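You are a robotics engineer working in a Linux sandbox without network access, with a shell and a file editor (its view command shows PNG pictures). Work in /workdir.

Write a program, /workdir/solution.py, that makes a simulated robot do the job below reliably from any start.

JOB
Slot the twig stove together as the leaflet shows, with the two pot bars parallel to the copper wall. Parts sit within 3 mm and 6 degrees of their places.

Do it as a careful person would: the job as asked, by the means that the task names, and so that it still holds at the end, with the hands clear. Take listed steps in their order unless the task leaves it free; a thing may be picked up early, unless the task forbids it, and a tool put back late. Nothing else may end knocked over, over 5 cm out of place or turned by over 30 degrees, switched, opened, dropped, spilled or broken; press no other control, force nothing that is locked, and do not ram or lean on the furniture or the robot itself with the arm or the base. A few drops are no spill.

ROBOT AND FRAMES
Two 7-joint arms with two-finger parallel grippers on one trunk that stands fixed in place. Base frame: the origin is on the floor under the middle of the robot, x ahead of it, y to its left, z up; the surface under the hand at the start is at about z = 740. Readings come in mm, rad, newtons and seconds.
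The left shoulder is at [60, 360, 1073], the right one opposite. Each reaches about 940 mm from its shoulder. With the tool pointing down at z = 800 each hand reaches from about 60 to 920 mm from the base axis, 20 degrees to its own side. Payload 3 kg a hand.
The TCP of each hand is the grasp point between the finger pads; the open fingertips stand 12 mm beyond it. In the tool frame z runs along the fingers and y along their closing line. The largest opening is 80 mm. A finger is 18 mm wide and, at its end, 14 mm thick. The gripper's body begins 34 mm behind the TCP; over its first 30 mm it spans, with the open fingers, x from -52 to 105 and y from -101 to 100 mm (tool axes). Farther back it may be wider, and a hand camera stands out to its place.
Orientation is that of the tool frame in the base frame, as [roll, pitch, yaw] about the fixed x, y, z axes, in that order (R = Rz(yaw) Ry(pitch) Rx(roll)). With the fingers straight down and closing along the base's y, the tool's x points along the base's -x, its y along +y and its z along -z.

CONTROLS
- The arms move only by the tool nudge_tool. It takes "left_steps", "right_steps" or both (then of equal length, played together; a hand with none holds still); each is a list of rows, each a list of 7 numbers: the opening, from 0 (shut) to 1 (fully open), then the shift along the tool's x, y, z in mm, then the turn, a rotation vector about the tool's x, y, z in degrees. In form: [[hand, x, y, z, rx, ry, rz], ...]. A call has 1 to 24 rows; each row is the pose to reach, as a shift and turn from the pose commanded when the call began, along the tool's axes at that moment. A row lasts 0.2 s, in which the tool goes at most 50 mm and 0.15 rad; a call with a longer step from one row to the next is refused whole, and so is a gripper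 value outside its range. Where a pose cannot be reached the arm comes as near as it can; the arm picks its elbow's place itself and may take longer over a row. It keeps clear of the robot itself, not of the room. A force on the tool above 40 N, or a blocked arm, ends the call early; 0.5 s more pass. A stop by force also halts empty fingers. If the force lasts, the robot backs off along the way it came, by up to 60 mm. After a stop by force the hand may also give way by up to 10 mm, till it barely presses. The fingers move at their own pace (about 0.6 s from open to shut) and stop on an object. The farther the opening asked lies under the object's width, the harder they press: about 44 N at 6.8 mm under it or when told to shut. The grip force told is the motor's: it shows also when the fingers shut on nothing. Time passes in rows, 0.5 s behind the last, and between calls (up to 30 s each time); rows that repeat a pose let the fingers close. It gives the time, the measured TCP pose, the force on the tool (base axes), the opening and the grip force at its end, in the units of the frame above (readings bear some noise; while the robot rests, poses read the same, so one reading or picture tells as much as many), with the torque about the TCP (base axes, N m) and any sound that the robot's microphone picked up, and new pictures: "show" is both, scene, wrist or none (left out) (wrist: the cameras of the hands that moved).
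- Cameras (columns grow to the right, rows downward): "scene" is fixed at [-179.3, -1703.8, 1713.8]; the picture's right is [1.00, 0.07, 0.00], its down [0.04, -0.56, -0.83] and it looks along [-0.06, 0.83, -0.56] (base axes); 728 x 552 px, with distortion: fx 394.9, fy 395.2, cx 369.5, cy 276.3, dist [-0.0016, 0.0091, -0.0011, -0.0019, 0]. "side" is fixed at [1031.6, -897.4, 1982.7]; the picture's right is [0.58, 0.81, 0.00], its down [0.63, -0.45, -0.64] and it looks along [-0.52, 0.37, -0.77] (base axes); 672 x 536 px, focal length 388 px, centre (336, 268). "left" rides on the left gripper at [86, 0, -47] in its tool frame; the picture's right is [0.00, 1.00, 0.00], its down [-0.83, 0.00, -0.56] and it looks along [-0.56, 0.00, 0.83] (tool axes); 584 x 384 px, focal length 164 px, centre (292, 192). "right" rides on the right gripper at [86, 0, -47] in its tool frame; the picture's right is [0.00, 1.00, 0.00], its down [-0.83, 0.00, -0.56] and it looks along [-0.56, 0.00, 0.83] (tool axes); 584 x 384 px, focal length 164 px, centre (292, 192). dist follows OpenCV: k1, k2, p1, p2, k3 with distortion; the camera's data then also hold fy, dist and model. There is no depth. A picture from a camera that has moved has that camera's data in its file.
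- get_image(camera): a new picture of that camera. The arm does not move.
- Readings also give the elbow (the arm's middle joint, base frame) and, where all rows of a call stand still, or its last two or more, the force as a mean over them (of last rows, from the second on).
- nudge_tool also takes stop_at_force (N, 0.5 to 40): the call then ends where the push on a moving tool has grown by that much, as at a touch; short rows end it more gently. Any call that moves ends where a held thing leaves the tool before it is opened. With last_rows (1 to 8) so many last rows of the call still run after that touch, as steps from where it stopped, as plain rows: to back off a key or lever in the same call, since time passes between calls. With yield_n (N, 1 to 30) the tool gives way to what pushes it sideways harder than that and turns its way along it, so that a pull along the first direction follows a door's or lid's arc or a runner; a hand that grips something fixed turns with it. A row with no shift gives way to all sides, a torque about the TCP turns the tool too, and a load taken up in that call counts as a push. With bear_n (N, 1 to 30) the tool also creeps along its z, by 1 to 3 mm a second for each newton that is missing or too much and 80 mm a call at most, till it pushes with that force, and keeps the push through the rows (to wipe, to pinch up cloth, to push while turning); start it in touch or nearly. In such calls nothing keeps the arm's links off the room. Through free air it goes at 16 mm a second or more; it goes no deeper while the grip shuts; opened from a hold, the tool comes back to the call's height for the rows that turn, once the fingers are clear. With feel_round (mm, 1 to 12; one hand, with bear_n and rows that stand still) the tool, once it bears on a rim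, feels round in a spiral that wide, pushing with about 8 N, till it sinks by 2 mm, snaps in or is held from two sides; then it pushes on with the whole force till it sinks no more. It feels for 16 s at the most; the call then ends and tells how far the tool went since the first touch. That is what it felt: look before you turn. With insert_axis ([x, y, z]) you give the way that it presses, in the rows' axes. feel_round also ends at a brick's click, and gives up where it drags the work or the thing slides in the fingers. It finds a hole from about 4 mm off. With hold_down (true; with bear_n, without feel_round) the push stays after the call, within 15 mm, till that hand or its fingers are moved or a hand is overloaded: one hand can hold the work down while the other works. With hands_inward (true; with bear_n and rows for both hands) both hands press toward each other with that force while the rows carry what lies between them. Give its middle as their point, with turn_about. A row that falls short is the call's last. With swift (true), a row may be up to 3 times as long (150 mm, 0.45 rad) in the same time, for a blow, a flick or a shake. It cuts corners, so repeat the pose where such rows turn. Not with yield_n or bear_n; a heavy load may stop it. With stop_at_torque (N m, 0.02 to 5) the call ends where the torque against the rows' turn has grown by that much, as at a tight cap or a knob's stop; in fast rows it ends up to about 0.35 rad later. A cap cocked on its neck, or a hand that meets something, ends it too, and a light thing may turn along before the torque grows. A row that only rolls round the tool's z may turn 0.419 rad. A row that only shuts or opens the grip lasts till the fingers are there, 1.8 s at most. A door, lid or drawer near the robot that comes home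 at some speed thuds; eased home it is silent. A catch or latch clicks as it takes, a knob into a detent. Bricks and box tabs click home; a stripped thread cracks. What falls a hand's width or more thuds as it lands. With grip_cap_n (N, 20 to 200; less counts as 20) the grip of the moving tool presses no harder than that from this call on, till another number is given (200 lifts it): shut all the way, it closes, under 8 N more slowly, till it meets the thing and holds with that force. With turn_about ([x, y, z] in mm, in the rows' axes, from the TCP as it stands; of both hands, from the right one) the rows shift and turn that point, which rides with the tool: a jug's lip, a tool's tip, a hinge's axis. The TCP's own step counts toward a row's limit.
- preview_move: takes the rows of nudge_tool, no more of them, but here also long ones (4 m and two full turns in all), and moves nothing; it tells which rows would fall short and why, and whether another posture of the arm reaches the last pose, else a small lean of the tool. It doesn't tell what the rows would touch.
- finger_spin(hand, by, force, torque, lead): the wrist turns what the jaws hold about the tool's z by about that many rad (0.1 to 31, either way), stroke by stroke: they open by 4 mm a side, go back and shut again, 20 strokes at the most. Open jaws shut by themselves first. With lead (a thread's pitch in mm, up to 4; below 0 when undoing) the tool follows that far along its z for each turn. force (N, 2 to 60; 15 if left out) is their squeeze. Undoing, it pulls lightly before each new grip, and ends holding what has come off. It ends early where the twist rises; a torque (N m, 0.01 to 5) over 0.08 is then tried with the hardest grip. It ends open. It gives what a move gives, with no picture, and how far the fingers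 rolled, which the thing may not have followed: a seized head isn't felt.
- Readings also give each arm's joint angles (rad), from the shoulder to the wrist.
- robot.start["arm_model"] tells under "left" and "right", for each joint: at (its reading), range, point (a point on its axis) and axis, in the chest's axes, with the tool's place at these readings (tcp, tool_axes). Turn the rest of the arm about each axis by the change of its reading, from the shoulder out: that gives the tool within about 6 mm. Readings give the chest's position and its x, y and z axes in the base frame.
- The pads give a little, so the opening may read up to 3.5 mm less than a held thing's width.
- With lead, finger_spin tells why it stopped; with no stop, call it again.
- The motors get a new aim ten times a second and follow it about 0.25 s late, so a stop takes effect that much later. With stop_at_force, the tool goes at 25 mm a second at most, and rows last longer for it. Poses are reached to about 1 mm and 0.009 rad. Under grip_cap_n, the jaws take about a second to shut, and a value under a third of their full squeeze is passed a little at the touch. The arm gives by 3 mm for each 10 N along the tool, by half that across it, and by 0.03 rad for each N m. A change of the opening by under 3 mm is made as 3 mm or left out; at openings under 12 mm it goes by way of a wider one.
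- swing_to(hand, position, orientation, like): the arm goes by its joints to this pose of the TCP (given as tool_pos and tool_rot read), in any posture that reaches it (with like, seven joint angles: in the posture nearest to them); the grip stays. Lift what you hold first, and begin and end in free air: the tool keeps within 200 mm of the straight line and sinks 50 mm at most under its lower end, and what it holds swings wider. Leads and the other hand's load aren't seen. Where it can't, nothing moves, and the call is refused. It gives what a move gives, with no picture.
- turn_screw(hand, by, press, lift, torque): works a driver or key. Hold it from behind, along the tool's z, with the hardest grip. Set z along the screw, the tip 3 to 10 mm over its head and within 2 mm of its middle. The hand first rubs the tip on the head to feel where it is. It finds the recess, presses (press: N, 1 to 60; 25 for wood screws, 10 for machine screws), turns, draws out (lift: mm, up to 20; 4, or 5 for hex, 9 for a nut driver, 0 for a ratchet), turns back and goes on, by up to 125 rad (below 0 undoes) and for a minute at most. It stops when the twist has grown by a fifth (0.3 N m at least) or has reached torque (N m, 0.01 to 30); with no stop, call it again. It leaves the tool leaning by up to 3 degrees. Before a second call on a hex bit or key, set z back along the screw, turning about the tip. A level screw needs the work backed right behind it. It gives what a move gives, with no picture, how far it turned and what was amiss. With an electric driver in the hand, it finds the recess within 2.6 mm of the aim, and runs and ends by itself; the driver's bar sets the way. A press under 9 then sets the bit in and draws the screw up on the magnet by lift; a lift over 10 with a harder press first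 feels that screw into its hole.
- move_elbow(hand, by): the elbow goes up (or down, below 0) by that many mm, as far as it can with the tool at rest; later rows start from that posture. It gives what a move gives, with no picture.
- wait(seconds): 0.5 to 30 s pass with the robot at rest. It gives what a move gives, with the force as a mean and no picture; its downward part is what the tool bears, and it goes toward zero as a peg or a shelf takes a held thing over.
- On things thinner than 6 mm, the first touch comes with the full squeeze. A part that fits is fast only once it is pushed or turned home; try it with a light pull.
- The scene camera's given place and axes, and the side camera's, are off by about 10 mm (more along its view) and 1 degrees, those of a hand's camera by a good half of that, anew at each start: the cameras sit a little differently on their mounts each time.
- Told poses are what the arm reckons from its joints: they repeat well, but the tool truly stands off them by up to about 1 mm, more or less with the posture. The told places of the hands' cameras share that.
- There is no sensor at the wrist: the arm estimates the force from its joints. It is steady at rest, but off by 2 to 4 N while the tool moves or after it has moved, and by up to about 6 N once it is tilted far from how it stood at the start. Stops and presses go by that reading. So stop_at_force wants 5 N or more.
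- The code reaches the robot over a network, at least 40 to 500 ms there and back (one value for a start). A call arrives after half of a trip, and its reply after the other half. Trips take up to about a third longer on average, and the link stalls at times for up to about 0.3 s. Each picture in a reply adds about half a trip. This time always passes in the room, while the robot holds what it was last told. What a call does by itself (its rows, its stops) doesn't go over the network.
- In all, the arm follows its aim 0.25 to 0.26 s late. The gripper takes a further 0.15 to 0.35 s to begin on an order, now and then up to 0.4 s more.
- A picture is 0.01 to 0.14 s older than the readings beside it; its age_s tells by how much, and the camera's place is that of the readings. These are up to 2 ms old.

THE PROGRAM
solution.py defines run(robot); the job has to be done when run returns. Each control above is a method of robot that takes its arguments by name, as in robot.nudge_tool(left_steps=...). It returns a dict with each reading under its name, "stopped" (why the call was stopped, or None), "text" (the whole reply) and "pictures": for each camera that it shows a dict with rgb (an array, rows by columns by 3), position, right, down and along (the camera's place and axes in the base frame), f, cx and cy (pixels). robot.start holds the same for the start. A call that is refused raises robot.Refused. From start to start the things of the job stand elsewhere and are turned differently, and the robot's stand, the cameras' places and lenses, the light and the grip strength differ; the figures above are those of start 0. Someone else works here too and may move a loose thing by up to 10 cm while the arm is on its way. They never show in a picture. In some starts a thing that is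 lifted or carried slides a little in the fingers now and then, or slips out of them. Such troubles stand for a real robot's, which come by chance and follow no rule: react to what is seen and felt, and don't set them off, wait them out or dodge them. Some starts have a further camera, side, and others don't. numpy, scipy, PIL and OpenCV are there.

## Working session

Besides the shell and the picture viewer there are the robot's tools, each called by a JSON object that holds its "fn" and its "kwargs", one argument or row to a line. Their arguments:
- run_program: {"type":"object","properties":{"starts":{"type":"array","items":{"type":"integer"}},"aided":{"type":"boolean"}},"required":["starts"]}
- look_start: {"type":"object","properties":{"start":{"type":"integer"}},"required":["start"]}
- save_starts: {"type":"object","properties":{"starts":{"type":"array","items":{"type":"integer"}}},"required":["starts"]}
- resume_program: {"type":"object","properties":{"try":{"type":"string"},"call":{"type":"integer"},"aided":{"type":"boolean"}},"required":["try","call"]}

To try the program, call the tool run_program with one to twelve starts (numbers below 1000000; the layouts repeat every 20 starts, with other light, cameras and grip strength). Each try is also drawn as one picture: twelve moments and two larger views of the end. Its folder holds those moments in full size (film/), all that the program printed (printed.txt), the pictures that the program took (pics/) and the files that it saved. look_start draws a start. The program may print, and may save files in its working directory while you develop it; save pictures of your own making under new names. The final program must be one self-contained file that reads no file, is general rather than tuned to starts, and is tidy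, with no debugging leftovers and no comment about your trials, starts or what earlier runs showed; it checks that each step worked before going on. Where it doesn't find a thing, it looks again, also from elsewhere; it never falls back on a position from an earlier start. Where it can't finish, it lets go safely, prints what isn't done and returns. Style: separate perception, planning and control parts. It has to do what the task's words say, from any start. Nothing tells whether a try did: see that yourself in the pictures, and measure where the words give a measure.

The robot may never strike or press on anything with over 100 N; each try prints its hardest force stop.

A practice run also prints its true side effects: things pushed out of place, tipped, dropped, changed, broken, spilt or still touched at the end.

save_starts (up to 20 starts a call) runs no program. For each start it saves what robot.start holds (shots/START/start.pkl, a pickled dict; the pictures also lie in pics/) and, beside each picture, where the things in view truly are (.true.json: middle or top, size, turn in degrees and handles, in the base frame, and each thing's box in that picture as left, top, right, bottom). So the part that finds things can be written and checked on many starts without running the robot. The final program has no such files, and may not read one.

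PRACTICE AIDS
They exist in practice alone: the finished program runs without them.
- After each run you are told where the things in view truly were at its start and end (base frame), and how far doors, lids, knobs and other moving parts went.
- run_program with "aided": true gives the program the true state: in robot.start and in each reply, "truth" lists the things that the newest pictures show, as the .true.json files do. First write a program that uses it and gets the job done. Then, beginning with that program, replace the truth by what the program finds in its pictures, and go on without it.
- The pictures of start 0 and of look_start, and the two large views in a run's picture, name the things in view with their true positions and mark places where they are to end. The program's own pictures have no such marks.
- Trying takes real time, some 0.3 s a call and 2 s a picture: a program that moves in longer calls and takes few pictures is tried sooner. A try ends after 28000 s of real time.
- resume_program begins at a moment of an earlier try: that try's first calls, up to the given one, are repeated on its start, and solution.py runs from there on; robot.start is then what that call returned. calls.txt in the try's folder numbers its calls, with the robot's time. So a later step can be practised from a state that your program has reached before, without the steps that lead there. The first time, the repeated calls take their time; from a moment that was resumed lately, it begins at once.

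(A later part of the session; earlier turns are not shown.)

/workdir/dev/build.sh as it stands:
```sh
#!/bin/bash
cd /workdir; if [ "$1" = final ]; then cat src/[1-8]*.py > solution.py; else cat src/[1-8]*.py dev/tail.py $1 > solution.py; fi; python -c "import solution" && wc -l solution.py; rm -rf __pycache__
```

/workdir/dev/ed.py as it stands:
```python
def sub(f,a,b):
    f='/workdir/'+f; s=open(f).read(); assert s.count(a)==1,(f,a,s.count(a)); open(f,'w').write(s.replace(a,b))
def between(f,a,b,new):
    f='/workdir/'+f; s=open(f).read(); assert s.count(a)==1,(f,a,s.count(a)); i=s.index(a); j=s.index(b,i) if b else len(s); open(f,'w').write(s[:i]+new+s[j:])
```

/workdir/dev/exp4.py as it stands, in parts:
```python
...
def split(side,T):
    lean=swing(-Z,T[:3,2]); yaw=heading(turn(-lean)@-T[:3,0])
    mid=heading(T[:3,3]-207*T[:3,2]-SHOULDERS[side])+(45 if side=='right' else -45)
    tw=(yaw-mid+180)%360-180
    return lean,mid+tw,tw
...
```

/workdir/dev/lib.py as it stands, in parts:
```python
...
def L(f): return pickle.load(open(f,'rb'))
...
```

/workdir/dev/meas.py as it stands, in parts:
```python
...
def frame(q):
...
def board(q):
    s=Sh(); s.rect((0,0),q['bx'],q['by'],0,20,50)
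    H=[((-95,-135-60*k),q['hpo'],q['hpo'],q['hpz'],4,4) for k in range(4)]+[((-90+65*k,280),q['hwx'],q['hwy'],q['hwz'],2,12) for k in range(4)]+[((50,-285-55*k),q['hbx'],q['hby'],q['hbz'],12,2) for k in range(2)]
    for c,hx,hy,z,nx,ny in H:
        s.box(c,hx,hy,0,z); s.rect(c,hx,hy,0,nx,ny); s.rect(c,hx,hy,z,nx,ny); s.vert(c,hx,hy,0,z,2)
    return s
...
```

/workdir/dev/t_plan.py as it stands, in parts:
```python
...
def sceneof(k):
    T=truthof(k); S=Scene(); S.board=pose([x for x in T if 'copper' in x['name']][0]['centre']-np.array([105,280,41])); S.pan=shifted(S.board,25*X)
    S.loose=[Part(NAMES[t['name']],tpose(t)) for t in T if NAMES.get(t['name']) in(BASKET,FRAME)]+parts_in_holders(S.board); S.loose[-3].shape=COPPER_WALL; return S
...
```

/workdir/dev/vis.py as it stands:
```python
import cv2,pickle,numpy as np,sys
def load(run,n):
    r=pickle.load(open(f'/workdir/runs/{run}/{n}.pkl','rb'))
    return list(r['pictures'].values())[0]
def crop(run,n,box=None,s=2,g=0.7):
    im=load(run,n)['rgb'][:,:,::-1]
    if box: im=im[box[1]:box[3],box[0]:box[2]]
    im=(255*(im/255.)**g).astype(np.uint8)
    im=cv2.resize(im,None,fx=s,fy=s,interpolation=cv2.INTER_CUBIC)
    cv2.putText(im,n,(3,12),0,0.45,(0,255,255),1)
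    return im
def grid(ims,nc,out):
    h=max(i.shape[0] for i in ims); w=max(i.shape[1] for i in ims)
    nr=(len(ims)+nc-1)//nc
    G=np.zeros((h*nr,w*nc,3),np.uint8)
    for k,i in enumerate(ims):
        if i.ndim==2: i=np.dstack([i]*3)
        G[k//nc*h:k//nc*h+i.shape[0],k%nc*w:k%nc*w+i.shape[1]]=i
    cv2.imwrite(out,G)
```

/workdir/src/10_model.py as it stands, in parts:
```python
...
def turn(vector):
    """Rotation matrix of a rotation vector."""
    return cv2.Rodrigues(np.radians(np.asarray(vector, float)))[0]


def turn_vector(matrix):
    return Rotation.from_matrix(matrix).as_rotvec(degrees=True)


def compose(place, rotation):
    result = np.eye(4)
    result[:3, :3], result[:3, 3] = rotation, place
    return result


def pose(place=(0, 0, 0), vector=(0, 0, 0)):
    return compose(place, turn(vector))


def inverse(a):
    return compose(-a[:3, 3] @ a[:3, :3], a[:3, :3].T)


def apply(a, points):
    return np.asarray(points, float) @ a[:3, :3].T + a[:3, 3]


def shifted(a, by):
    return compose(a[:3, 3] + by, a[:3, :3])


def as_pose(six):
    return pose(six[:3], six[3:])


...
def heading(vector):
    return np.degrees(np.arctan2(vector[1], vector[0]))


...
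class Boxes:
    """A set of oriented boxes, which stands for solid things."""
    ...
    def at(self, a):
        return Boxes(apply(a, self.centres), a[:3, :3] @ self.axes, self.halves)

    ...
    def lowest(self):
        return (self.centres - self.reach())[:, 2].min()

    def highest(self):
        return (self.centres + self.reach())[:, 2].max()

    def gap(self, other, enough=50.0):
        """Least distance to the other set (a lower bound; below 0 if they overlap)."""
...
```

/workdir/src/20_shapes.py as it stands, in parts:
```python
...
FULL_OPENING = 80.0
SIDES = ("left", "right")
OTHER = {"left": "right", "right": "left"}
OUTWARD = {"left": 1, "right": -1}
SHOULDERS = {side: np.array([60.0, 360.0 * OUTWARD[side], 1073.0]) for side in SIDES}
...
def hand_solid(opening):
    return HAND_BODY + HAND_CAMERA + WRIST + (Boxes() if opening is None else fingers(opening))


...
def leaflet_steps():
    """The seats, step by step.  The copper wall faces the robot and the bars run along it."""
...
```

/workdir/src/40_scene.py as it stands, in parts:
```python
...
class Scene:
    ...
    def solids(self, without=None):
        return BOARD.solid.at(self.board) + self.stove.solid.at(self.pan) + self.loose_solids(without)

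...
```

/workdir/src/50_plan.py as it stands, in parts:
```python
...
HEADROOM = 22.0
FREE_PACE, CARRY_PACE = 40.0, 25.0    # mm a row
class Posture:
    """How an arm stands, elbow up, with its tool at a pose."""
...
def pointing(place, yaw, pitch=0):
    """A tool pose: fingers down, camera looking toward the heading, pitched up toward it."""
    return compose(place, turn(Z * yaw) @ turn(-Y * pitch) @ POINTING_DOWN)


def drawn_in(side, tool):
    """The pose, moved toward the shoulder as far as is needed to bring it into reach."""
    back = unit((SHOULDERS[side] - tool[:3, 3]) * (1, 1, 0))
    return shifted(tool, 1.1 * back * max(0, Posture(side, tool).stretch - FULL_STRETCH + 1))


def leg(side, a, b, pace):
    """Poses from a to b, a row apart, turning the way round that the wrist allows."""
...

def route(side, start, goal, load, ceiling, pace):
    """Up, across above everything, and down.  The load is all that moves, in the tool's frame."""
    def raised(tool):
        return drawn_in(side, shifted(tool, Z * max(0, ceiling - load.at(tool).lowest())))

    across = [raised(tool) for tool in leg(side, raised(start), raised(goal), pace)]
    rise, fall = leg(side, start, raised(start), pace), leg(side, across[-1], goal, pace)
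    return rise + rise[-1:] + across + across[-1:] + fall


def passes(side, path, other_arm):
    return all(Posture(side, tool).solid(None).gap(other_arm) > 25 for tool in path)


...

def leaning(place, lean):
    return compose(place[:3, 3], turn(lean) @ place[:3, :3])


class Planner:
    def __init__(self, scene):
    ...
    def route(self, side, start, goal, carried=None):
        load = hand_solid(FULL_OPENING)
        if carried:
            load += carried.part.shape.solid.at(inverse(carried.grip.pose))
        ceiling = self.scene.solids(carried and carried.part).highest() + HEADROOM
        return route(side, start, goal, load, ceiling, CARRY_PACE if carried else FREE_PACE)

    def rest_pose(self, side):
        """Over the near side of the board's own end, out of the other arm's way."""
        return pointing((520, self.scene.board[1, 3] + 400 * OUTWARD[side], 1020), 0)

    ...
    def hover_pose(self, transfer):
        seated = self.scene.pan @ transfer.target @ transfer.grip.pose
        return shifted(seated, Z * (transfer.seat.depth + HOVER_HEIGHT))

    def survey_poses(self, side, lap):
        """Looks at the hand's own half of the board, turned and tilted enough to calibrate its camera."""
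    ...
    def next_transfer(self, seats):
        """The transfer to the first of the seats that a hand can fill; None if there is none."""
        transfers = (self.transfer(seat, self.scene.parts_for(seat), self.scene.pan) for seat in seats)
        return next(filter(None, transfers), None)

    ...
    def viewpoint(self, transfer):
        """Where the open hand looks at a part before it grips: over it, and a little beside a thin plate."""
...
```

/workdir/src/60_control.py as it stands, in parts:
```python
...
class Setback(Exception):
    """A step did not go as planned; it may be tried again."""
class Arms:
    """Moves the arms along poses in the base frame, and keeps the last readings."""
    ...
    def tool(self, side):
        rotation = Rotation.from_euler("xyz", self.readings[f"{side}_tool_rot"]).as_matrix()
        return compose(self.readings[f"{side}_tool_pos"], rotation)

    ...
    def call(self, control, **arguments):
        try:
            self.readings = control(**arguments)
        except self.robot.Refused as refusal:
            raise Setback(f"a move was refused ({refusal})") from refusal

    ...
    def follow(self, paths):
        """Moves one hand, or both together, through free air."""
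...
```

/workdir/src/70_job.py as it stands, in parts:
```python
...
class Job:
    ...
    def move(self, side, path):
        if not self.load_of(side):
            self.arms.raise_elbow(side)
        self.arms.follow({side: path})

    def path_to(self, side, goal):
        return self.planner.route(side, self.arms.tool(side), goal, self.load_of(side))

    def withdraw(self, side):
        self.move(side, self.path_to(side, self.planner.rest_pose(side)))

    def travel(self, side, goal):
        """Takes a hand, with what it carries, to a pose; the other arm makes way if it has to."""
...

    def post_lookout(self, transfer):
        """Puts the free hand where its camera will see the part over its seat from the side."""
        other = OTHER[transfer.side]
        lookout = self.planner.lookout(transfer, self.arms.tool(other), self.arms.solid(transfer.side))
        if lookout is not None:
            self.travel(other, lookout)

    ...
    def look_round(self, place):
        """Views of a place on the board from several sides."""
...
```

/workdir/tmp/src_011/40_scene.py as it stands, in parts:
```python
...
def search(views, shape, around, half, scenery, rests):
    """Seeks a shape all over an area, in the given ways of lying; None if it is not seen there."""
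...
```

View /workdir/runs/013_start9/film.png

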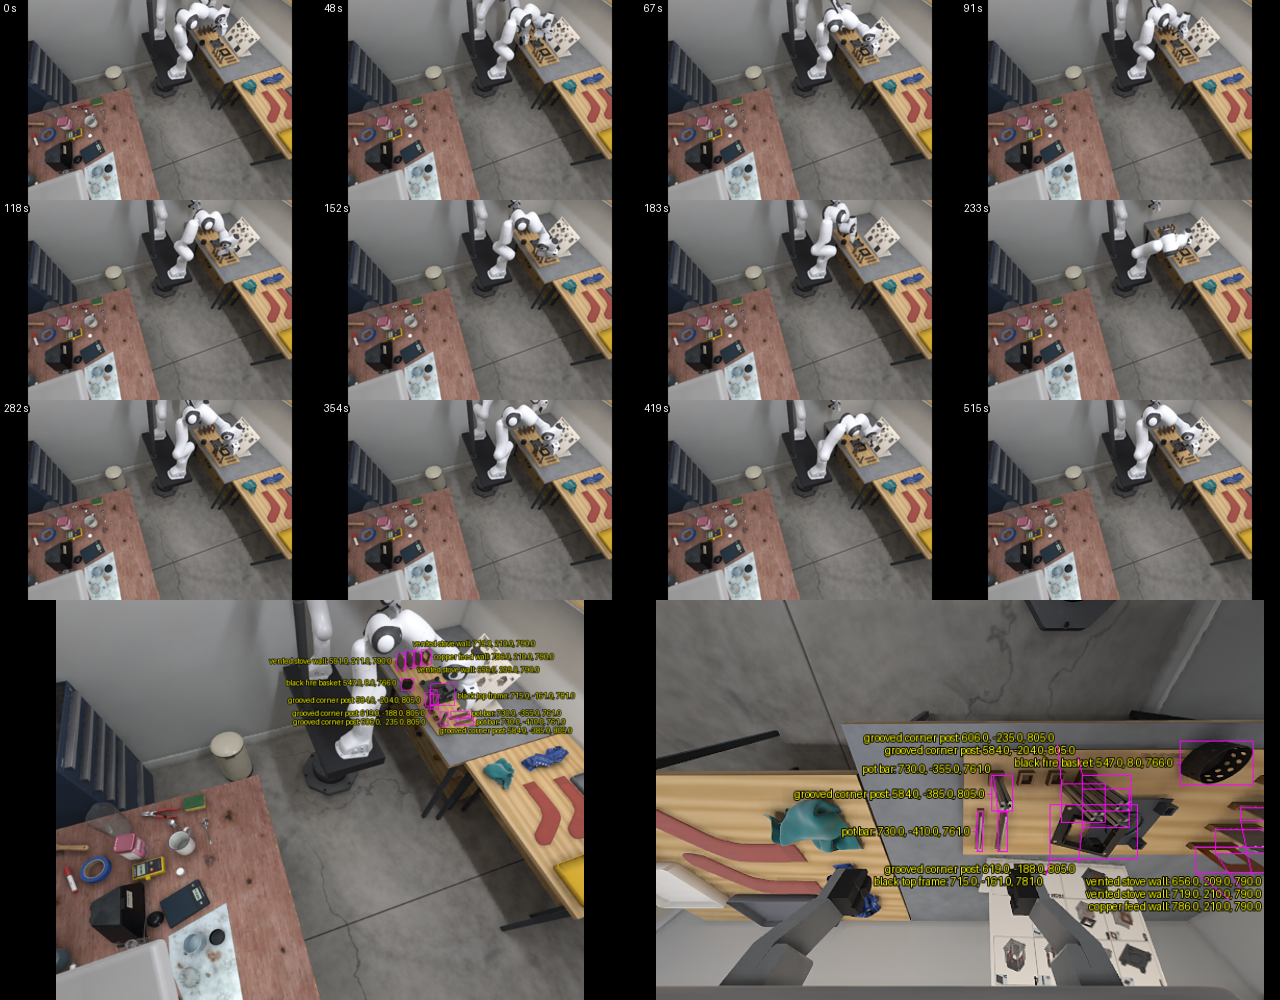

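```bash
cd /workdir; grep -E " mv r| elbow r" runs/013_start9/log.txt | awk '$1>170 && $1<415' | sed 's/  */ /g; s/err.* j / j /' | cut -c1-120 | tail -22; cat > dev/elb.py <<'EOF'
import re,glob,sys,numpy as np
np.set_printoptions(precision=2,suppress=True,linewidth=200)
for f in sorted(glob.glob(f'/workdir/runs/{sys.argv[1]}*/log.txt')):
    t=open(f).read(); m=re.search(r'SURVEY \[\s*(\S+)\s+(\S+)',t); bx,by=float(m[1]),float(m[2]); o=[]
    for s in 'lr':
        R=[(float(a),np.array(j.split(),float),float(e)) for a,j,e in re.findall(r'([\d.]+) +mv %s .* j \[(.*)\] ey (\S+)'%s,t)]
        J=np.array([r[1] for r in R]); E=np.array([r[2] for r in R])
        o.append(f'{s} j3max {abs(J[:,2]).max():.2f} j2min {J[:,1].min():.2f} ey {E.min():.0f}..{E.max():.0f}'+(f' gap {by+610-E.max():.0f} @{R[E.argmax()][0]}' if s=='l' else ''))
    print(f.split('/')[3],round(bx),round(by),*o,'raises',t.count(' elbow '))
EOF
python dev/elb.py '01[0-3]' | awk '$3<0 || $6>1.2 || $16>1.2'
```

```text
 232.8 mv r 23 [ 559.2 -301.5 920.7]  j [ 1.7 -0.75 -1.69 2.42 -0.9 0.68 -0.36] ey -570
 236.8 elbow right -1.693 -1.901
 240.0 mv r 12 [ 579.8 -311.2 922. ]  j [ 2.07 -0.28 -2.03 2.38 0. 0.56 -1.28] ey -432
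 269.0 elbow right -2.032 -2.215
 273.2 mv r 18 [ 519.8 -469.5 1019.6]  j [ 1.92 0.28 -2.18 2.39 0.29 0.94 -0.45] ey -296
 313.8 elbow right -2.173 -2.388
 315.6 mv r 6 [ 519.8 -469.3 1019.6]  j [ 2.14 0.22 -2.39 2.39 0.19 0.92 -0.38] ey -321
 353.5 mv r 6 [ 519.6 -469.4 1020.7]  j [ 2.13 0.22 -2.38 2.39 0.2 0.92 -0.39] ey -320
 373.3 mv r 15 [ 728.5 -287. 809.1]  j [ 2.56 -0.98 -2.31 1.64 -0.87 0.94 0.58] ey -470
 375.5 mv r 2 [ 729.1 -285. 806.4]  j [ 2.56 -0.99 -2.31 1.64 -0.87 0.93 0.59] ey -471
 377.7 mv r 5 9.0 [ 729.2 -285.8 765.9]  j [ 2.56 -1.09 -2.31 1.6 -0.97 0.92 0.62] ey -477
 379.3 mv r 3 [ 729. -285.3 765.8]  j [ 2.56 -1.09 -2.31 1.61 -0.98 0.92 0.63] ey -476
 380.6 mv r 2 20.0 [ 729.3 -285.6 784. ]  j [ 2.55 -1.06 -2.29 1.62 -0.96 0.94 0.63] ey -477
 385.8 mv r 3 [ 713.4 -177.6 913. ]  j [ 2.61 -0.89 -2.11 1.63 -0.83 1.11 0.73] ey -437
 387.4 mv r 5 [ 713.2 -177.2 957.7]  j [ 2.59 -0.84 -2.06 1.61 -0.79 1.18 0.71] ey -436
 389.1 mv r 3 [ 713.2 -177.3 977.7]  j [ 2.59 -0.81 -2.05 1.6 -0.75 1.2 0.69] ey -432
 396.4 elbow right -2.054 -2.443
 399.0 mv r 10 [610.9 -86. 921.3]  j [ 2.7 -0.61 -2.12 2. -0.99 0.9 1.61] ey -388
 402.2 elbow right -2.122 -2.292
 405.2 mv r 12 [ 718.8 -134. 981.4]  j [ 2.53 -0.81 -1.99 1.75 -0.96 0.91 0.55] ey -443
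 408.7 elbow right -1.988 -2.423
 412.1 mv r 14 [ 691.3 -249. 921.4]  j [ 2.26 -0.85 -2. 1.89 -0.68 0.85 -0.85] ey -512
010_start22 729 -70 l j3max 0.46 j2min -0.19 ey 154..368 gap 172 @540.1 r j3max 0.63 j2min -0.19 ey -403..-207 raises 3
010_start24 579 -69 l j3max 0.48 j2min -0.21 ey 145..388 gap 153 @82.5 r j3max 0.35 j2min -0.32 ey -378..-217 raises 1
010_start27 679 -20 l j3max 0.43 j2min -0.19 ey 191..382 gap 208 @195.7 r j3max 0.52 j2min -0.20 ey -400..-203 raises 7
010_start29 679 -70 l j3max 0.44 j2min -0.19 ey 155..374 gap 166 @272.6 r j3max 0.42 j2min -0.20 ey -392..-221 raises 5
010_start39 629 -70 l j3max 0.30 j2min -0.19 ey 158..364 gap 176 @39.7 r j3max 0.39 j2min -0.20 ey -381..-220 raises 2
011_start2 728 -70 l j3max 0.52 j2min -0.20 ey 135..379 gap 161 @229.3 r j3max 0.62 j2min -0.16 ey -404..-208 raises 3
011_start38 729 -70 l j3max 0.38 j2min -0.20 ey 148..358 gap 182 @218.3 r j3max 0.77 j2min 0.05 ey -438..-221 raises 2
012_start2 728 -70 l j3max 0.52 j2min -0.20 ey 132..377 gap 163 @241.4 r j3max 0.62 j2min -0.16 ey -395..-208 raises 4
012_start38 729 -70 l j3max 0.59 j2min -0.22 ey 143..389 gap 151 @964.1 r j3max 0.76 j2min -0.17 ey -439..-221 raises 24
013_start6 629 30 l j3max 0.80 j2min -0.20 ey 275..447 gap 193 @378.0 r j3max 1.51 j2min -0.73 ey -570..-198 raises 6
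013_start9 679 -69 l j3max 0.68 j2min -0.20 ey 259..397 gap 144 @358.4 r j3max 2.56 j2min -1.09 ey -570..-238 raises 20
```

```bash
cd /workdir; cat > tmp/q.py <<'EOF'
import re,glob,sys,numpy as np
np.set_printoptions(precision=2,suppress=True,linewidth=200)
out=[]
for f in sorted(glob.glob(f'/workdir/runs/01[0-3]*/log.txt')):
    for s in 'lr':
        prev=None
        for l in open(f):
            if ' elbow '+s in l: prev=(prev[0],np.r_[prev[1][:2],float(l.split()[-1]),prev[1][3:]])
            m=re.search(r'([\d.]+) +mv %s (\d+).*? \[(.*?)\].* j \[(.*)\] ey (\S+)'%s,l)
            if m:
                cur=np.array(m[3].split(),float).round(),np.array(m[4].split(),float)
                if prev is not None: out.append((abs(cur[1][2]-prev[1][2]),f[14:25],m[1],s,m[2],*prev,*cur))
                prev=cur
for o in sorted(out,key=lambda o:-o[0])[:16]: print('%.2f'%o[0],*o[1:])
EOF
python tmp/q.py | sed 's/  */ /g'; python - <<'EOF'
import pickle
r=pickle.load(open('/workdir/shots/9/start.pkl','rb')); m=r['arm_model']['left']; print(m)
EOF
```

```text
1.29 013_start9/ 188.9 r 23 [ 546. -144. 922.] [ 1.16 0.17 -0.71 2.38 -0.21 0.48 1.13] [ 583. -260. 921.] [ 2.13 -0.33 -2. 2.38 -0.17 0.48 -0.86]
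0.82 013_start6/ 200.5 r 24 [ 473. -166. 920.] [ 1.01 -0.04 -0.53 2.57 -0.5 0.58 1.66] [ 493. -299. 960.] [ 1.35 -0.73 -1.35 2.63 -0.79 0.71 -0.43]
0.77 011_start21 114.3 r 24 [ 683. -233. 854.] [-0.43 0.65 0.59 1.92 0.29 0.65 -1.75] [814. 27. 947.] [ 0.61 0.92 -0.18 1.15 -0.2 0.63 0.67]
0.76 012_start21 128.3 r 24 [ 684. -232. 854.] [-0.42 0.65 0.58 1.92 0.28 0.64 -1.73] [820. 27. 948.] [ 0.61 0.95 -0.18 1.1 -0.19 0.66 0.67]
0.75 011_start30 160.7 r 24 [ 585. -224. 855.] [-0.49 0.43 0.66 2.27 0.53 0.53 -1.92] [758. 84. 957.] [ 0.66 0.83 -0.09 1.27 -0.39 0.65 0.88]
0.75 011_start41 110.8 r 24 [ 684. -235. 855.] [-0.42 0.65 0.57 1.91 0.3 0.66 -1.75] [815. 26. 950.] [ 0.62 0.92 -0.18 1.16 -0.19 0.62 0.66]
0.75 012_start30 148.1 r 24 [ 584. -224. 854.] [-0.51 0.43 0.68 2.28 0.54 0.52 -1.93] [758. 84. 980.] [ 0.65 0.8 -0.07 1.26 -0.39 0.69 0.86]
0.73 012_start30 129.7 r 19 [759. -24. 914.] [ 0.48 0.8 -0.03 1.33 -0.08 0.84 0.51] [ 583. -224. 882.] [-0.53 0.36 0.7 2.29 0.56 0.58 -1.92]
0.72 013_start6/ 249.0 r 23 [ 538. -288. 981.] [ 1.07 -0.23 -0.34 2.54 -0.57 0.58 0.96] [ 524. -370. 920.] [ 0.99 0.02 -1.06 2.5 0.46 0.67 -1.9 ]
0.71 013_start9/ 147.9 r 24 [ 546. -309. 921.] [ 0.07 0.05 0.07 2.47 -0.46 0.59 1.62] [ 524. -441. 959.] [ 0.43 -0.13 -0.64 2.56 0.26 0.55 -1.17]
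0.70 011_start30 138.8 r 19 [759. -23. 913.] [ 0.48 0.81 -0.02 1.3 -0.08 0.88 0.5 ] [ 583. -224. 882.] [-0.52 0.35 0.68 2.29 0.57 0.58 -1.92]
0.67 013_start9/ 232.8 r 23 [ 531. -185. 921.] [ 1.77 0.29 -1.02 2.48 0.14 0.45 0.88] [ 559. -302. 921.] [ 1.7 -0.75 -1.69 2.42 -0.9 0.68 -0.36]
0.67 011_start32 93.8 r 24 [ 634. -234. 855.] [-0.23 0.47 0.37 2.09 0.61 0.64 -1.97] [809. 24. 949.] [ 0.7 0.91 -0.3 1.2 -0.05 0.6 0.6 ]
0.66 011_start20 87.9 r 24 [ 634. -234. 854.] [-0.19 0.47 0.33 2.09 0.65 0.65 -1.99] [808. 26. 949.] [ 0.72 0.91 -0.33 1.2 -0.02 0.61 0.59]
0.63 011_start37 90.4 r 24 [ 634. -233. 854.] [-0.1 0.46 0.24 2.09 0.7 0.67 -2.03] [809. 24. 948.] [ 0.76 0.93 -0.39 1.19 0.04 0.62 0.57]
0.60 013_start9/ 225.0 r 12 [ 603. -230. 1045.] [ 2.21 -0.15 -1.94 2.07 -0.17 1.02 0.37] [ 531. -185. 921.] [ 1.77 0.29 -1.34 2.48 0.14 0.45 0.88]
{'at': [0.35046, 0.11816, 0.08343, 1.94534, -0.011, 1.07826, 0.43878], 'range': [[-2.86234, 2.86234], [-1.72788, 1.72788], [-2.86234, 2.86234], [0.10472, 3.03687], [-2.86234, 2.86234], [-0.57596, 3.12414], [-3.64774, 2.07694]], 'point': [[60.0, 360.0, 0.0], [60.0, 360.0, 0.0], [95.0, 347.2, 313.8], [169.3, 312.7, 304.1], [511.4, 153.4, 195.3], [511.4, 153.4, 195.3], [591.1, 116.0, 88.3]], 'axis': [[0.0, 0.0, -1.0], [0.3433, 0.9392, 0.0], [-0.1108, 0.0405, -0.993], [0.4197, 0.9076, -0.0098], [-0.7979, 0.3741, 0.4727], [0.4245, 0.9054, -0.0001], [-0.0001, 0.0001, 1.0]], 'slides': [False, False, False, False, False, False, False], 'tcp': [591.1, 116.0, -11.7], 'tool_axes': [[-1.0, -0.0005, -0.0001], [-0.0005, 1.0, -0.0001], [0.0001, -0.0001, -1.0]]}
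```

```bash
cd /workdir; cat > dev/exp6.py <<'EOF'


def run(robot):
    job = Job(robot); A = job.arms; s = 'right'
    def tell(tag):
        R = A.readings; p = Posture(s, A.tool(s))
        print(tag, R['time_s'], np.round(R[s + '_tool_pos']), round(p.yaw), np.array(R[s + '_joint angles']), np.round(R[s + '_elbow'] - p.elbow))
    def roll(a, step):
        n = int(abs(a) / step) + 1
        A.call(robot.nudge_tool, right_steps=[[1, 0, 0, 0, 0, 0, a * (k + 1) / n] for k in range(n)]); tell(f'roll {a} {step}')
    tell('start')
    A.follow({s: leg(s, A.tool(s), pointing((560, -250, 950), 0), 40)}); tell('go')
    roll(-100, 23); roll(160, 23); roll(-160, 7); roll(160, 7)
    def swing(T):
        p = Posture(s, T); az = np.radians(heading(p.wrist - SHOULDERS[s]))
        A.call(robot.swing_to, hand=s, position=T[:3, 3].tolist(), orientation=Rotation.from_matrix(T[:3, :3]).as_euler('xyz').tolist(),
               like=[-az, 0.3, 0, 2.0, 0, 0.8, float(az - np.radians(p.yaw))]); tell('swing'); print(A.readings['text'][:150].replace('\n', ' '))
    swing(A.tool(s))
    swing(pointing((520, -300, 980), 110, 15))
    swing(pointing((780, -100, 980), -40, 15))
EOF
dev/build.sh dev/exp6.py; python - <<'EOF'
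import pickle
r=pickle.load(open('/workdir/shots/9/start.pkl','rb')); m=r['arm_model']['right']; print(m['at'],m['range'],m['axis'])
EOF
```

```text
1710 solution.py
[0.09809, -0.2892, 0.15254, 2.34956, 0.04904, 1.07844, 0.22026] [[-2.86234, 2.86234], [-1.72788, 1.72788], [-2.86234, 2.86234], [0.10472, 3.03687], [-2.86234, 2.86234], [-0.57596, 3.12414], [-3.64774, 2.07694]] [[0.0, 0.0, 1.0], [-0.098, 0.9952, 0.0], [-0.2837, -0.0279, 0.9585], [-0.2418, 0.9693, -0.0433], [0.8598, 0.1934, -0.4726], [-0.2195, 0.9756, -0.0002], [0.0001, -0.0002, -1.0]]
```

```bash
cd /workdir; sed -i 's/like=\[-az/like=[az/' dev/exp6.py; dev/build.sh dev/exp6.py
```

```text
1710 solution.py
```

{"fn": "run_program", "kwargs": {
  "starts": [9],
  "aided": true
}}

```text
start 9: the program ran to its end; ended at 27 s after 8 calls; force stops 0; side effects: none; picture: runs/014_start9/film.png
truly, at the start (base frame, mm): black fire basket middle [525.0, 6.0, 766.0], turned 84.0 degrees; grooved corner post middle [584.0, -205.0, 805.0], turned -90.0 degrees; grooved corner post middle [584.0, -265.0, 805.0], turned -90.0 degrees; grooved corner post middle [584.0, -325.0, 805.0], turned -90.0 degrees; grooved corner post middle [584.0, -385.0, 805.0], turned -90.0 degrees; vented stove wall middle [590.0, 210.0, 790.0], turned -90.0 degrees; vented stove wall middle [655.0, 210.0, 790.0], turned -90.0 degrees; vented stove wall middle [720.0, 210.0, 790.0], turned -90.0 degrees; copper feed wall middle [784.0, 210.0, 790.0], turned -90.0 degrees; black top frame middle [729.0, -245.0, 758.0], turned -90.0 degrees; pot bar middle [729.0, -355.0, 761.0], turned 0.0 degrees; pot bar middle [729.0, -410.0, 761.0], turned 0.0 degrees; square ash pan middle [704.0, -70.0, 765.0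], turned -90.0 degrees; twig stove board middle [679.0, -70.0, 751.0], turned -90.0 degrees
truly, at the end (base frame, mm): black fire basket middle [525.0, 6.0, 766.0], turned 84.0 degrees; grooved corner post middle [584.0, -205.0, 805.0], turned -90.0 degrees; grooved corner post middle [584.0, -265.0, 805.0], turned -90.0 degrees; grooved corner post middle [584.0, -325.0, 805.0], turned -90.0 degrees; grooved corner post middle [584.0, -385.0, 805.0], turned -90.0 degrees; vented stove wall middle [590.0, 210.0, 790.0], turned -90.0 degrees; vented stove wall middle [655.0, 210.0, 790.0], turned -90.0 degrees; vented stove wall middle [720.0, 210.0, 790.0], turned -90.0 degrees; copper feed wall middle [784.0, 210.0, 790.0], turned -90.0 degrees; black top frame middle [729.0, -245.0, 758.0], turned -90.0 degrees; pot bar middle [729.0, -355.0, 761.0], turned 0.0 degrees; pot bar middle [729.0, -410.0, 761.0], turned 0.0 degrees; square ash pan middle [704.0, -70.0, 765.0], turned -90.0 degrees; twig stove leaflet middle [962.0, -175.0, 873.0], turned -95.0 degrees; twig stove board middle [679.0, -70.0, 751.0], turned -90.0 degrees
start 0.0 [ 500. -242. 1083.] 0 [ 0.1  -0.29  0.15  2.35  0.05  1.08  0.22] [-3. 13. -1.]
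go 1.6 [ 560. -250.  950.] 0 [ 0.07  0.07  0.14  2.33 -0.01  0.75  0.23] [ 0. -3.  0.]
roll -100 23 3.2 [ 560. -250.  950.] 100 [ 0.01  0.07  0.2   2.33 -0.02  0.75 -1.52] [ 1. -4.  0.]
roll 160 23 5.2 [ 560. -250.  950.] -60 [ 0.12  0.07  0.1   2.33 -0.02  0.74  1.28] [ 0. -2. -0.]
roll -160 7 10.4 [ 560. -250.  950.] 100 [ 0.02  0.07  0.19  2.33 -0.02  0.74 -1.52] [ 1. -4. -0.]
roll 160 7 15.7 [ 560. -250.  950.] -60 [ 0.12  0.07  0.09  2.33 -0.01  0.75  1.27] [ 0. -2. -0.]
swing 16.7 [ 560. -250.  950.] -60 [ 0.12  0.07  0.09  2.33 -0.01  0.75  1.27] [ 1. -2. -0.]
time_s: 16.7 left_tool_pos: [591.2, 116.4, 1061.3] left_tool_rot: [3.142, 0.0, 3.142] left_contact_force: [0.1, 0.2, 0.8] left_moment: [-0.13, 0.1, 0.
swing 22.0 [ 520. -300.  980.] 110 [ 0.05 -0.08  0.    2.41  0.32  0.92 -2.07] [-2.  3.  1.]
time_s: 22.0 left_tool_pos: [591.2, 116.4, 1061.3] left_tool_rot: [3.142, 0.0, 3.142] left_contact_force: [0.0, 0.4, 0.8] left_moment: [-0.09, 0.01, 0
swing 27.1 [ 780. -100.  980.] -40 [ 0.63  0.74 -0.34  1.29 -0.01  1.02  1.1 ] [-13.  30.  -3.]
time_s: 27.1 left_tool_pos: [591.2, 116.3, 1061.3] left_tool_rot: [3.142, 0.0, -3.14] left_contact_force: [-0.1, 1.2, 0.9] left_moment: [-0.17, -0.02,
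```

```bash
cd /workdir; cat > dev/exp7.py <<'EOF'


def run(robot):
    R = robot.start; print({k: v for k, v in R.items() if k.startswith('left')})
    p = Posture('left', Arms(robot).tool('left')); print(p.elbow, p.wrist, p.yaw, p.lean)
    robot.get_image(camera='scene'); robot.get_image(camera='right')
EOF
dev/build.sh dev/exp7.py
```

```text
1696 solution.py
```

{"fn": "resume_program", "kwargs": {
  "try": "013_start9",
  "call": 144
}}

```text
start 9: the program ran to its end; ended at 292 s after 2 calls; force stops 0; side effects: twig post2 was dropped, not set down; twig post3 was dropped, not set down; twig post1 was dropped, not set down; twig basket was dropped, not set down; picture: runs/015_start9/film.png
truly, at the start (base frame, mm): black fire basket middle [525.0, 6.0, 766.0], turned 84.0 degrees; grooved corner post middle [584.0, -205.0, 805.0], turned -90.0 degrees; grooved corner post middle [584.0, -265.0, 805.0], turned -90.0 degrees; grooved corner post middle [584.0, -325.0, 805.0], turned -90.0 degrees; grooved corner post middle [584.0, -385.0, 805.0], turned -90.0 degrees; vented stove wall middle [590.0, 210.0, 790.0], turned -90.0 degrees; vented stove wall middle [655.0, 210.0, 790.0], turned -90.0 degrees; vented stove wall middle [720.0, 210.0, 790.0], turned -90.0 degrees; copper feed wall middle [784.0, 210.0, 790.0], turned -90.0 degrees; black top frame middle [729.0, -245.0, 758.0], turned -90.0 degrees; pot bar middle [729.0, -355.0, 761.0], turned 0.0 degrees; pot bar middle [729.0, -410.0, 761.0], turned 0.0 degrees; square ash pan middle [704.0, -70.0, 765.0], turned -90.0 degrees; twig stove board middle [679.0, -70.0, 751.0], turned -90.0 degrees
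truly, at the end (base frame, mm): black fire basket middle [547.0, 8.0, 766.0], turned 84.0 degrees; grooved corner post middle [584.0, -204.0, 805.0], turned -91.0 degrees; grooved corner post middle [619.0, -188.0, 805.0], turned -90.0 degrees; grooved corner post middle [606.0, -235.0, 805.0], turned -91.0 degrees; grooved corner post middle [584.0, -385.0, 805.0], turned -87.0 degrees; vented stove wall middle [590.0, 210.0, 790.0], turned -90.0 degrees; vented stove wall middle [655.0, 209.0, 790.0], turned -90.0 degrees; vented stove wall middle [720.0, 210.0, 790.0], turned -90.0 degrees; copper feed wall middle [784.0, 210.0, 790.0], turned -90.0 degrees; black top frame middle [729.0, -245.0, 758.0], turned -90.0 degrees; pot bar middle [729.0, -355.0, 761.0], turned 0.0 degrees; pot bar middle [729.0, -410.0, 761.0], turned 0.0 degrees; square ash pan middle [704.0, -70.0, 765.0], turned -90.0 degrees; twig stove board middle [679.0, -70.0, 751.0], turned -90.0 degrees
{'left_tool_pos': [690.0, 207.9, 908.1], 'left_tool_rot': [-3.124, 0.328, 1.648], 'left_contact_force': [-0.3, -0.3, -0.1], 'left_moment': [-0.03, -0.08, 0.12], 'left_width': 79.8, 'left_gripper_force': 0.0, 'left_joint angles': [-0.562, 0.649, 0.812, 1.885, -0.194, 0.733, -1.23], 'left_elbow': [292.2, 435.0, 1290.0], "left joints allow a turn about the tool's z of": [2.793, -3.665]}
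[ 276.53  330.55 1315.72] [ 601.39  286.36 1099.37] -85.7433672292659 [-18.81  -0.43   0.  ]
```

```bash
cd /workdir; cat > dev/ik.py <<'EOF'
# offline model of the arm's own choice of elbow
import sys; sys.path.insert(0,'/workdir/dev')
from t_plan import *
AM=L('/workdir/shots/9/start.pkl')['arm_model']
def fk(side,q):
    m=AM[side]; T=pose((0,0,1073)); P=[];A=[]
    for k in range(7):
        p,a=np.array(m['point'][k]),np.array(m['axis'][k]); P.append(apply(T,p)); A.append(T[:3,:3]@a)
        R=turn(a*np.degrees(q[k]-m['at'][k])); T=T@compose(p-R@p,R)
    T=T@compose(m['tcp'],np.array(m['tool_axes']).T); P,A=np.array(P),np.array(A)
    return T,np.r_[np.cross(A,T[:3,3]-P).T/1000,A.T],P[3]
def track(side,q,path,W=np.ones(7)):
    E=[]
    for G in path:
        for f in (.34,.5,1,1):
            T,J,e=fk(side,q); d=np.r_[(G[:3,3]-T[:3,3])/1000,np.radians(turn_vector(G[:3,:3]@T[:3,:3].T))]
            q=q+f*W*(J.T@np.linalg.solve(J*W@J.T+1e-5*np.eye(6),d))
        E.append(e)
    return q,np.array(E)
if __name__=='__main__':
    for side,a,b in [('left',[0.12,0.2,0.26,2.28,-0.5,0.56,1.32],[-0.562,0.649,0.812,1.885,-0.194,0.733,-1.23]),
      ('right',[-0.43,0.65,0.59,1.92,0.29,0.65,-1.75],[0.61,0.92,-0.18,1.15,-0.2,0.63,0.67]),
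      ('right',[0.48,0.8,-0.03,1.33,-0.08,0.84,0.51],[-0.53,0.36,0.7,2.29,0.56,0.58,-1.92]),
      ('right',[0.07,0.05,0.07,2.47,-0.46,0.59,1.62],[0.43,-0.13,-0.64,2.56,0.26,0.55,-1.17]),
      ('right',[0.01,0.07,0.2,2.33,-0.02,0.75,-1.52],[0.12,0.07,0.1,2.33,-0.02,0.74,1.28])]:
        A,B=fk(side,a)[0],fk(side,b)[0]; print(A[:3,3],B[:3,3],fk(side,b)[2])
        q,E=track(side,np.array(a),route(side,A,B,hand_solid(80),893,40)); print('  ',q,np.array(b),E[-1])
EOF
python dev/ik.py
```

```text
[582.25 164.51 922.61] [689.95 208.   908.05] [ 291.78  435.2  1290.45]
   [-0.55  0.64  0.8   1.89 -0.18  0.73 -1.24] [-0.56  0.65  0.81  1.89 -0.19  0.73 -1.23] [ 291.51  433.35 1291.37]
[ 683.41 -228.44  856.95] [817.14  21.83 948.1 ] [ 314.81 -199.92 1199.83]
   [ 0.67  0.93 -0.28  1.15 -0.09  0.62  0.62] [ 0.61  0.92 -0.18  1.15 -0.2   0.63  0.67] [ 309.34 -190.15 1197.98]
[760.19 -26.15 911.85] [ 580.86 -220.67  881.03] [ 233.9  -400.26 1346.46]
   [-0.53  0.36  0.7   2.29  0.56  0.58 -1.92] [-0.53  0.36  0.7   2.29  0.56  0.58 -1.92] [ 233.79 -399.68 1346.61]
[ 544.73 -309.98  918.76] [ 525.9  -439.54  959.6 ] [ 102.95 -394.52 1394.87]
   [ 0.03 -0.11 -0.23  2.55  0.35  0.57 -1.24] [ 0.43 -0.13 -0.64  2.56  0.26  0.55 -1.17] [ 106.86 -377.67 1395.69]
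[ 559.81 -253.44  947.99] [ 560.79 -248.69  948.33] [ 162.27 -339.37 1382.44]
   [ 0.12  0.07  0.1   2.33 -0.02  0.74  1.28] [ 0.12  0.07  0.1   2.33 -0.02  0.74  1.28] [ 162.27 -339.37 1382.44]
```

```bash
cd /workdir; cat > tmp/e.py <<'EOF'
import sys; sys.path.insert(0,'/workdir/dev')
from ed import *
f='src/50_plan.py'
between(f,"def route(side, start","def passes",'''def route(side, start, goal, load, ceiling):
    """Up, across above everything, and down.  The load is what the hand carries, in the tool's frame, or None.

    An empty hand points straight down while it turns far, since turning it aslant swings the elbow out.
    """
    moving, pace = hand_solid(FULL_OPENING) + (load or Boxes()), CARRY_PACE if load else FREE_PACE

    def raised(tool):
        return drawn_in(side, shifted(tool, Z * max(0, ceiling - moving.at(tool).lowest())))

    ends = [Posture(side, raised(tool)) for tool in (start, goal)]
    upright = [leaning(end.tool, -end.lean) for end in ends if not load and abs(ends[0].roll - ends[1].roll) > 30]
    stops = [ends[0].tool, *upright, ends[1].tool]
    across = [raised(tool) for a, b in zip(stops, stops[1:]) for tool in leg(side, a, b, pace)]
    rise, fall = leg(side, start, stops[0], pace), leg(side, across[-1], goal, pace)
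    return rise + rise[-1:] + across + across[-1:] + fall


''')
sub(f,'''def leaning(place, lean):
    return compose(place[:3, 3], turn(lean) @ place[:3, :3])


''','')
sub('src/10_model.py','''def as_pose(''','''def leaning(a, by):
    """The pose, turned where it stands by a rotation vector in the base frame."""
    return compose(a[:3, 3], turn(by) @ a[:3, :3])


def as_pose(''')
between(f,"        load = hand_solid(FULL_OPENING)\n","    def rest_pose",'''        load = carried and carried.part.shape.solid.at(inverse(carried.grip.pose))
        return route(side, start, goal, load, self.scene.solids(carried and carried.part).highest() + HEADROOM)

''')
EOF
python tmp/e.py; cat > dev/t_elbow.py <<'EOF'
import sys; sys.path.insert(0,'/workdir/dev')
from ik import *
from multiprocessing import Pool
class Fake:
    def __init__(s,k,thr):
        r=L(f'/workdir/shots/{k}/start.pkl'); s.q={a:np.array(r[a+'_joint angles']) for a in SIDES}; s.dev={a:[] for a in SIDES}; s.thr=thr; s.n=0; s.rows=0
    def tool(s,a): return fk(a,s.q[a])[0]
    def solid(s,a): return Posture(a,s.tool(a)).solid(80)
    def follow(s,paths):
        for a,p in paths.items():
            s.q[a],E=track(a,s.q[a],p); s.rows+=len(p); s.dev[a]+=[(e[1],e[1]-Posture(a,t).elbow[1],s.q[a][2]) for e,t in zip(E,p)]
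    def raise_elbow(s,a):
        T,J,e=fk(a,s.q[a]); up=Posture(a,T).elbow
        if np.linalg.norm(e-up)>s.thr:
            s.n+=1
            for _ in range(100):
                _,J,e=fk(a,s.q[a]); n=np.linalg.svd(J)[2][-1]*.03
                q=max((s.q[a]+n,s.q[a]-n),key=lambda q:fk(a,q)[2][2]); s.q[a]=track(a,q,[T])[0]
                if np.linalg.norm(e-up)<10: break
def one(arg):
    k,thr=arg
    j=Job.__new__(Job); j.scene=S=sceneof(k); j.planner=P=Planner(S); j.arms=A=Fake(k,thr); j.carried=None; rng=np.random.default_rng(k)
    for goals in zip(*(P.survey_poses(s,0) for s in SIDES)): A.follow({s:leg(s,A.tool(s),g,40) for s,g in zip(SIDES,goals)})
    if k==1: S.pan=shifted(S.pan,-40*X)
    for seat in sum(leaflet_steps(),[]):
        t=P.next_transfer([seat])
        if rng.random()<.3: j.take_views=lambda *a:[]; S.take_bearings=lambda *a:0; j.look_round(t.part.pose)
        j.travel(t.side,P.viewpoint(t)); j.post_lookout(t); A.follow({t.side:leg(t.side,A.tool(t.side),t.grasp,20)}); j.carried=t
        j.travel(t.side,P.hover_pose(t)); j.carried=None; S.loose.remove(t.part); S.filled.append(seat)
    D={a:np.array(A.dev[a]) for a in SIDES}
    return f"{k} {thr} {S.board[:2,3]} margin {S.board[1,3]+505-D['left'][:,0].max():.0f} "+' '.join(f"dev {D[a][:,1].min():.0f}..{D[a][:,1].max():.0f} j3 {abs(D[a][:,2]).max():.1f}" for a in SIDES)+f' resets {A.n} rows {A.rows}'
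if __name__=='__main__':
    for l in Pool(2).imap(one,[(k,thr) for thr in (999,30) for k in (2,18,4,9,19,7,13,15,1,6)]): print(l)
EOF
OMP_NUM_THREADS=1 python dev/t_elbow.py
```

```text
multiprocessing.pool.RemoteTraceback: 
"""
Traceback (most recent call last):
  File "/workdir/dev/t_elbow.py", line 28, in one
    j.travel(t.side,P.viewpoint(t)); j.post_lookout(t); A.follow({t.side:leg(t.side,A.tool(t.side),t.grasp,20)}); j.carried=t
    ~~~~~~~~^^^^^^^^^^^^^^^^^^^^^^^
  File "/workdir/src/70_job.py", line 42, in travel
    raise Setback("the arms are in each other's way")
lib.Setback: the arms are in each other's way
"""

The above exception was the direct cause of the following exception:

Traceback (most recent call last):
  File "/workdir/dev/t_elbow.py", line 33, in <module>
    for l in Pool(2).imap(one,[(k,thr) for thr in (999,30) for k in (2,18,4,9,19,7,13,15,1,6)]): print(l)
             ~~~~~~~~~~~~^^^^^^^^^^^^^^^^^^^^^^^^^^^^^^^^^^^^^^^^^^^^^^^^^^^^^^^^^^^^^^^^^^^^^^
lib.Setback: the arms are in each other's way
```

```bash
cd /workdir; cat > tmp/q.py <<'EOF'
import sys; sys.path.insert(0,'/workdir/dev')
import lib
from t_elbow import *
o=lib.passes; last=[]
def p(side,path,arm):
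    last[:]=[side,path,arm]; return o(side,path,arm)
lib.passes=p
try: one((2,999))
except Setback:
    side,path,arm=last; print(side,arm.centres[0])
    for t in path[::3]: P=Posture(side,t); print(t[:3,3],round(P.yaw),P.lean,round(P.solid(None).gap(arm)))
EOF
python tmp/q.py
```

```text
right [ 520.   330.  1069.5]
[700. -16. 904.] 0 [-0.  0.  0.] 50
[693.38   1.38 905.04] 7 [ 0. -0.  0.] 50
[673.54  53.54 908.17] 28 [ 0. -0.  0.] 50
[653.69 105.69 911.3 ] 48 [ 0. -0.  0.] 50
[633.85 157.85 914.43] 69 [ 0. -0.  0.] 33
[614.   210.   917.56] 90 [ 0. -0.  0.] 6
[614.   210.   917.56] 90 [18. -0.  0.] 21
[614.   210.   917.56] 90 [30. -0.  0.] 39
```

```bash
cd /workdir; cat > tmp/e.py <<'EOF'
import sys; sys.path.insert(0,'/workdir/dev')
from ed import *
f='src/50_plan.py'
between(f,"    ends = [Posture(side, raised","    across = [",'''    first, last = Posture(side, raised(start)), Posture(side, raised(goal))
    stops = [first.tool, last.tool]
    if not load and abs(first.roll - last.roll) > 30:
        third = (last.tool[:3, 3] - first.tool[:3, 3]) / 3
        stops[1:1] = pointing(first.tool[:3, 3] + third, first.yaw), pointing(last.tool[:3, 3] - third, last.yaw)
''')
sub(f,'''    def rest_pose(self, side):''','''    def rest_pose(self, side, back=0):''')
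sub(f,"pointing((520, self.scene.board[1, 3] + 400 * OUTWARD[side], 1020), 0)","pointing((520 - back, self.scene.board[1, 3] + 400 * OUTWARD[side], 1020 + back), 0)")
f='src/70_job.py'
between(f,"    def withdraw(","    def post_lookout",'''    def withdraw(self, side, back=0):
        self.move(side, self.path_to(side, self.planner.rest_pose(side, back)))

    def travel(self, side, goal):
        """Takes a hand, with what it carries, to a pose; the other arm makes way if it has to."""
        path, other = self.path_to(side, goal), OTHER[side]
        for back in (0, 120):
            if not passes(side, path, self.arms.solid(other)):
                self.withdraw(other, back)
        if not passes(side, path, self.arms.solid(other)):
            raise Setback("the arms are in each other's way")
        self.move(side, path)

''')
EOF
python tmp/e.py; OMP_NUM_THREADS=1 python dev/t_elbow.py 2>&1 | tail -22
```

```text
2 999 [729. -70.] margin 55 dev -33..62 j3 0.4 dev -37..53 j3 0.5 resets 0 rows 1485
18 999 [729. -70.] margin 65 dev -18..30 j3 0.3 dev -45..30 j3 0.4 resets 0 rows 1056
4 999 [579. -70.] margin 52 dev -23..24 j3 0.4 dev -58..94 j3 1.0 resets 0 rows 1001
9 999 [679. -70.] margin 57 dev -58..47 j3 0.5 dev -29..38 j3 0.5 resets 0 rows 1074
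19 999 [629. -70.] margin 60 dev -22..16 j3 0.3 dev -28..75 j3 0.8 resets 0 rows 988
7 999 [679. -20.] margin 116 dev -28..23 j3 0.4 dev -23..42 j3 0.4 resets 0 rows 1046
13 999 [629. -20.] margin 94 dev -44..30 j3 0.5 dev -52..106 j3 0.9 resets 0 rows 1193
15 999 [579. 130.] margin 249 dev -49..20 j3 0.7 dev -39..92 j3 0.6 resets 0 rows 1032
1 999 [779.  80.] margin 141 dev -27..71 j3 0.6 dev -81..17 j3 0.7 resets 0 rows 990
6 999 [629.  30.] margin 159 dev -15..29 j3 0.3 dev -32..41 j3 0.4 resets 0 rows 980
2 30 [729. -70.] margin 41 dev -62..69 j3 0.5 dev -64..50 j3 0.7 resets 15 rows 1485
18 30 [729. -70.] margin 53 dev -34..30 j3 0.4 dev -58..54 j3 0.5 resets 6 rows 1056
4 30 [579. -70.] margin 52 dev -23..24 j3 0.4 dev -53..26 j3 1.0 resets 1 rows 1001
9 30 [679. -70.] margin 55 dev -58..58 j3 0.5 dev -49..38 j3 0.5 resets 6 rows 1074
19 30 [629. -70.] margin 60 dev -22..16 j3 0.3 dev -14..37 j3 0.5 resets 1 rows 988
7 30 [679. -20.] margin 116 dev -28..23 j3 0.4 dev -48..42 j3 0.4 resets 2 rows 1046
13 30 [629. -20.] margin 94 dev -20..30 j3 0.5 dev -34..57 j3 0.6 resets 4 rows 1193
15 30 [579. 130.] margin 219 dev -37..37 j3 0.5 dev -18..36 j3 0.5 resets 3 rows 1032
1 30 [779.  80.] margin 194 dev -27..70 j3 0.6 dev -44..64 j3 0.4 resets 5 rows 990
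6 30 [629.  30.] margin 156 dev -15..29 j3 0.3 dev -42..48 j3 0.5 resets 5 rows 980
```

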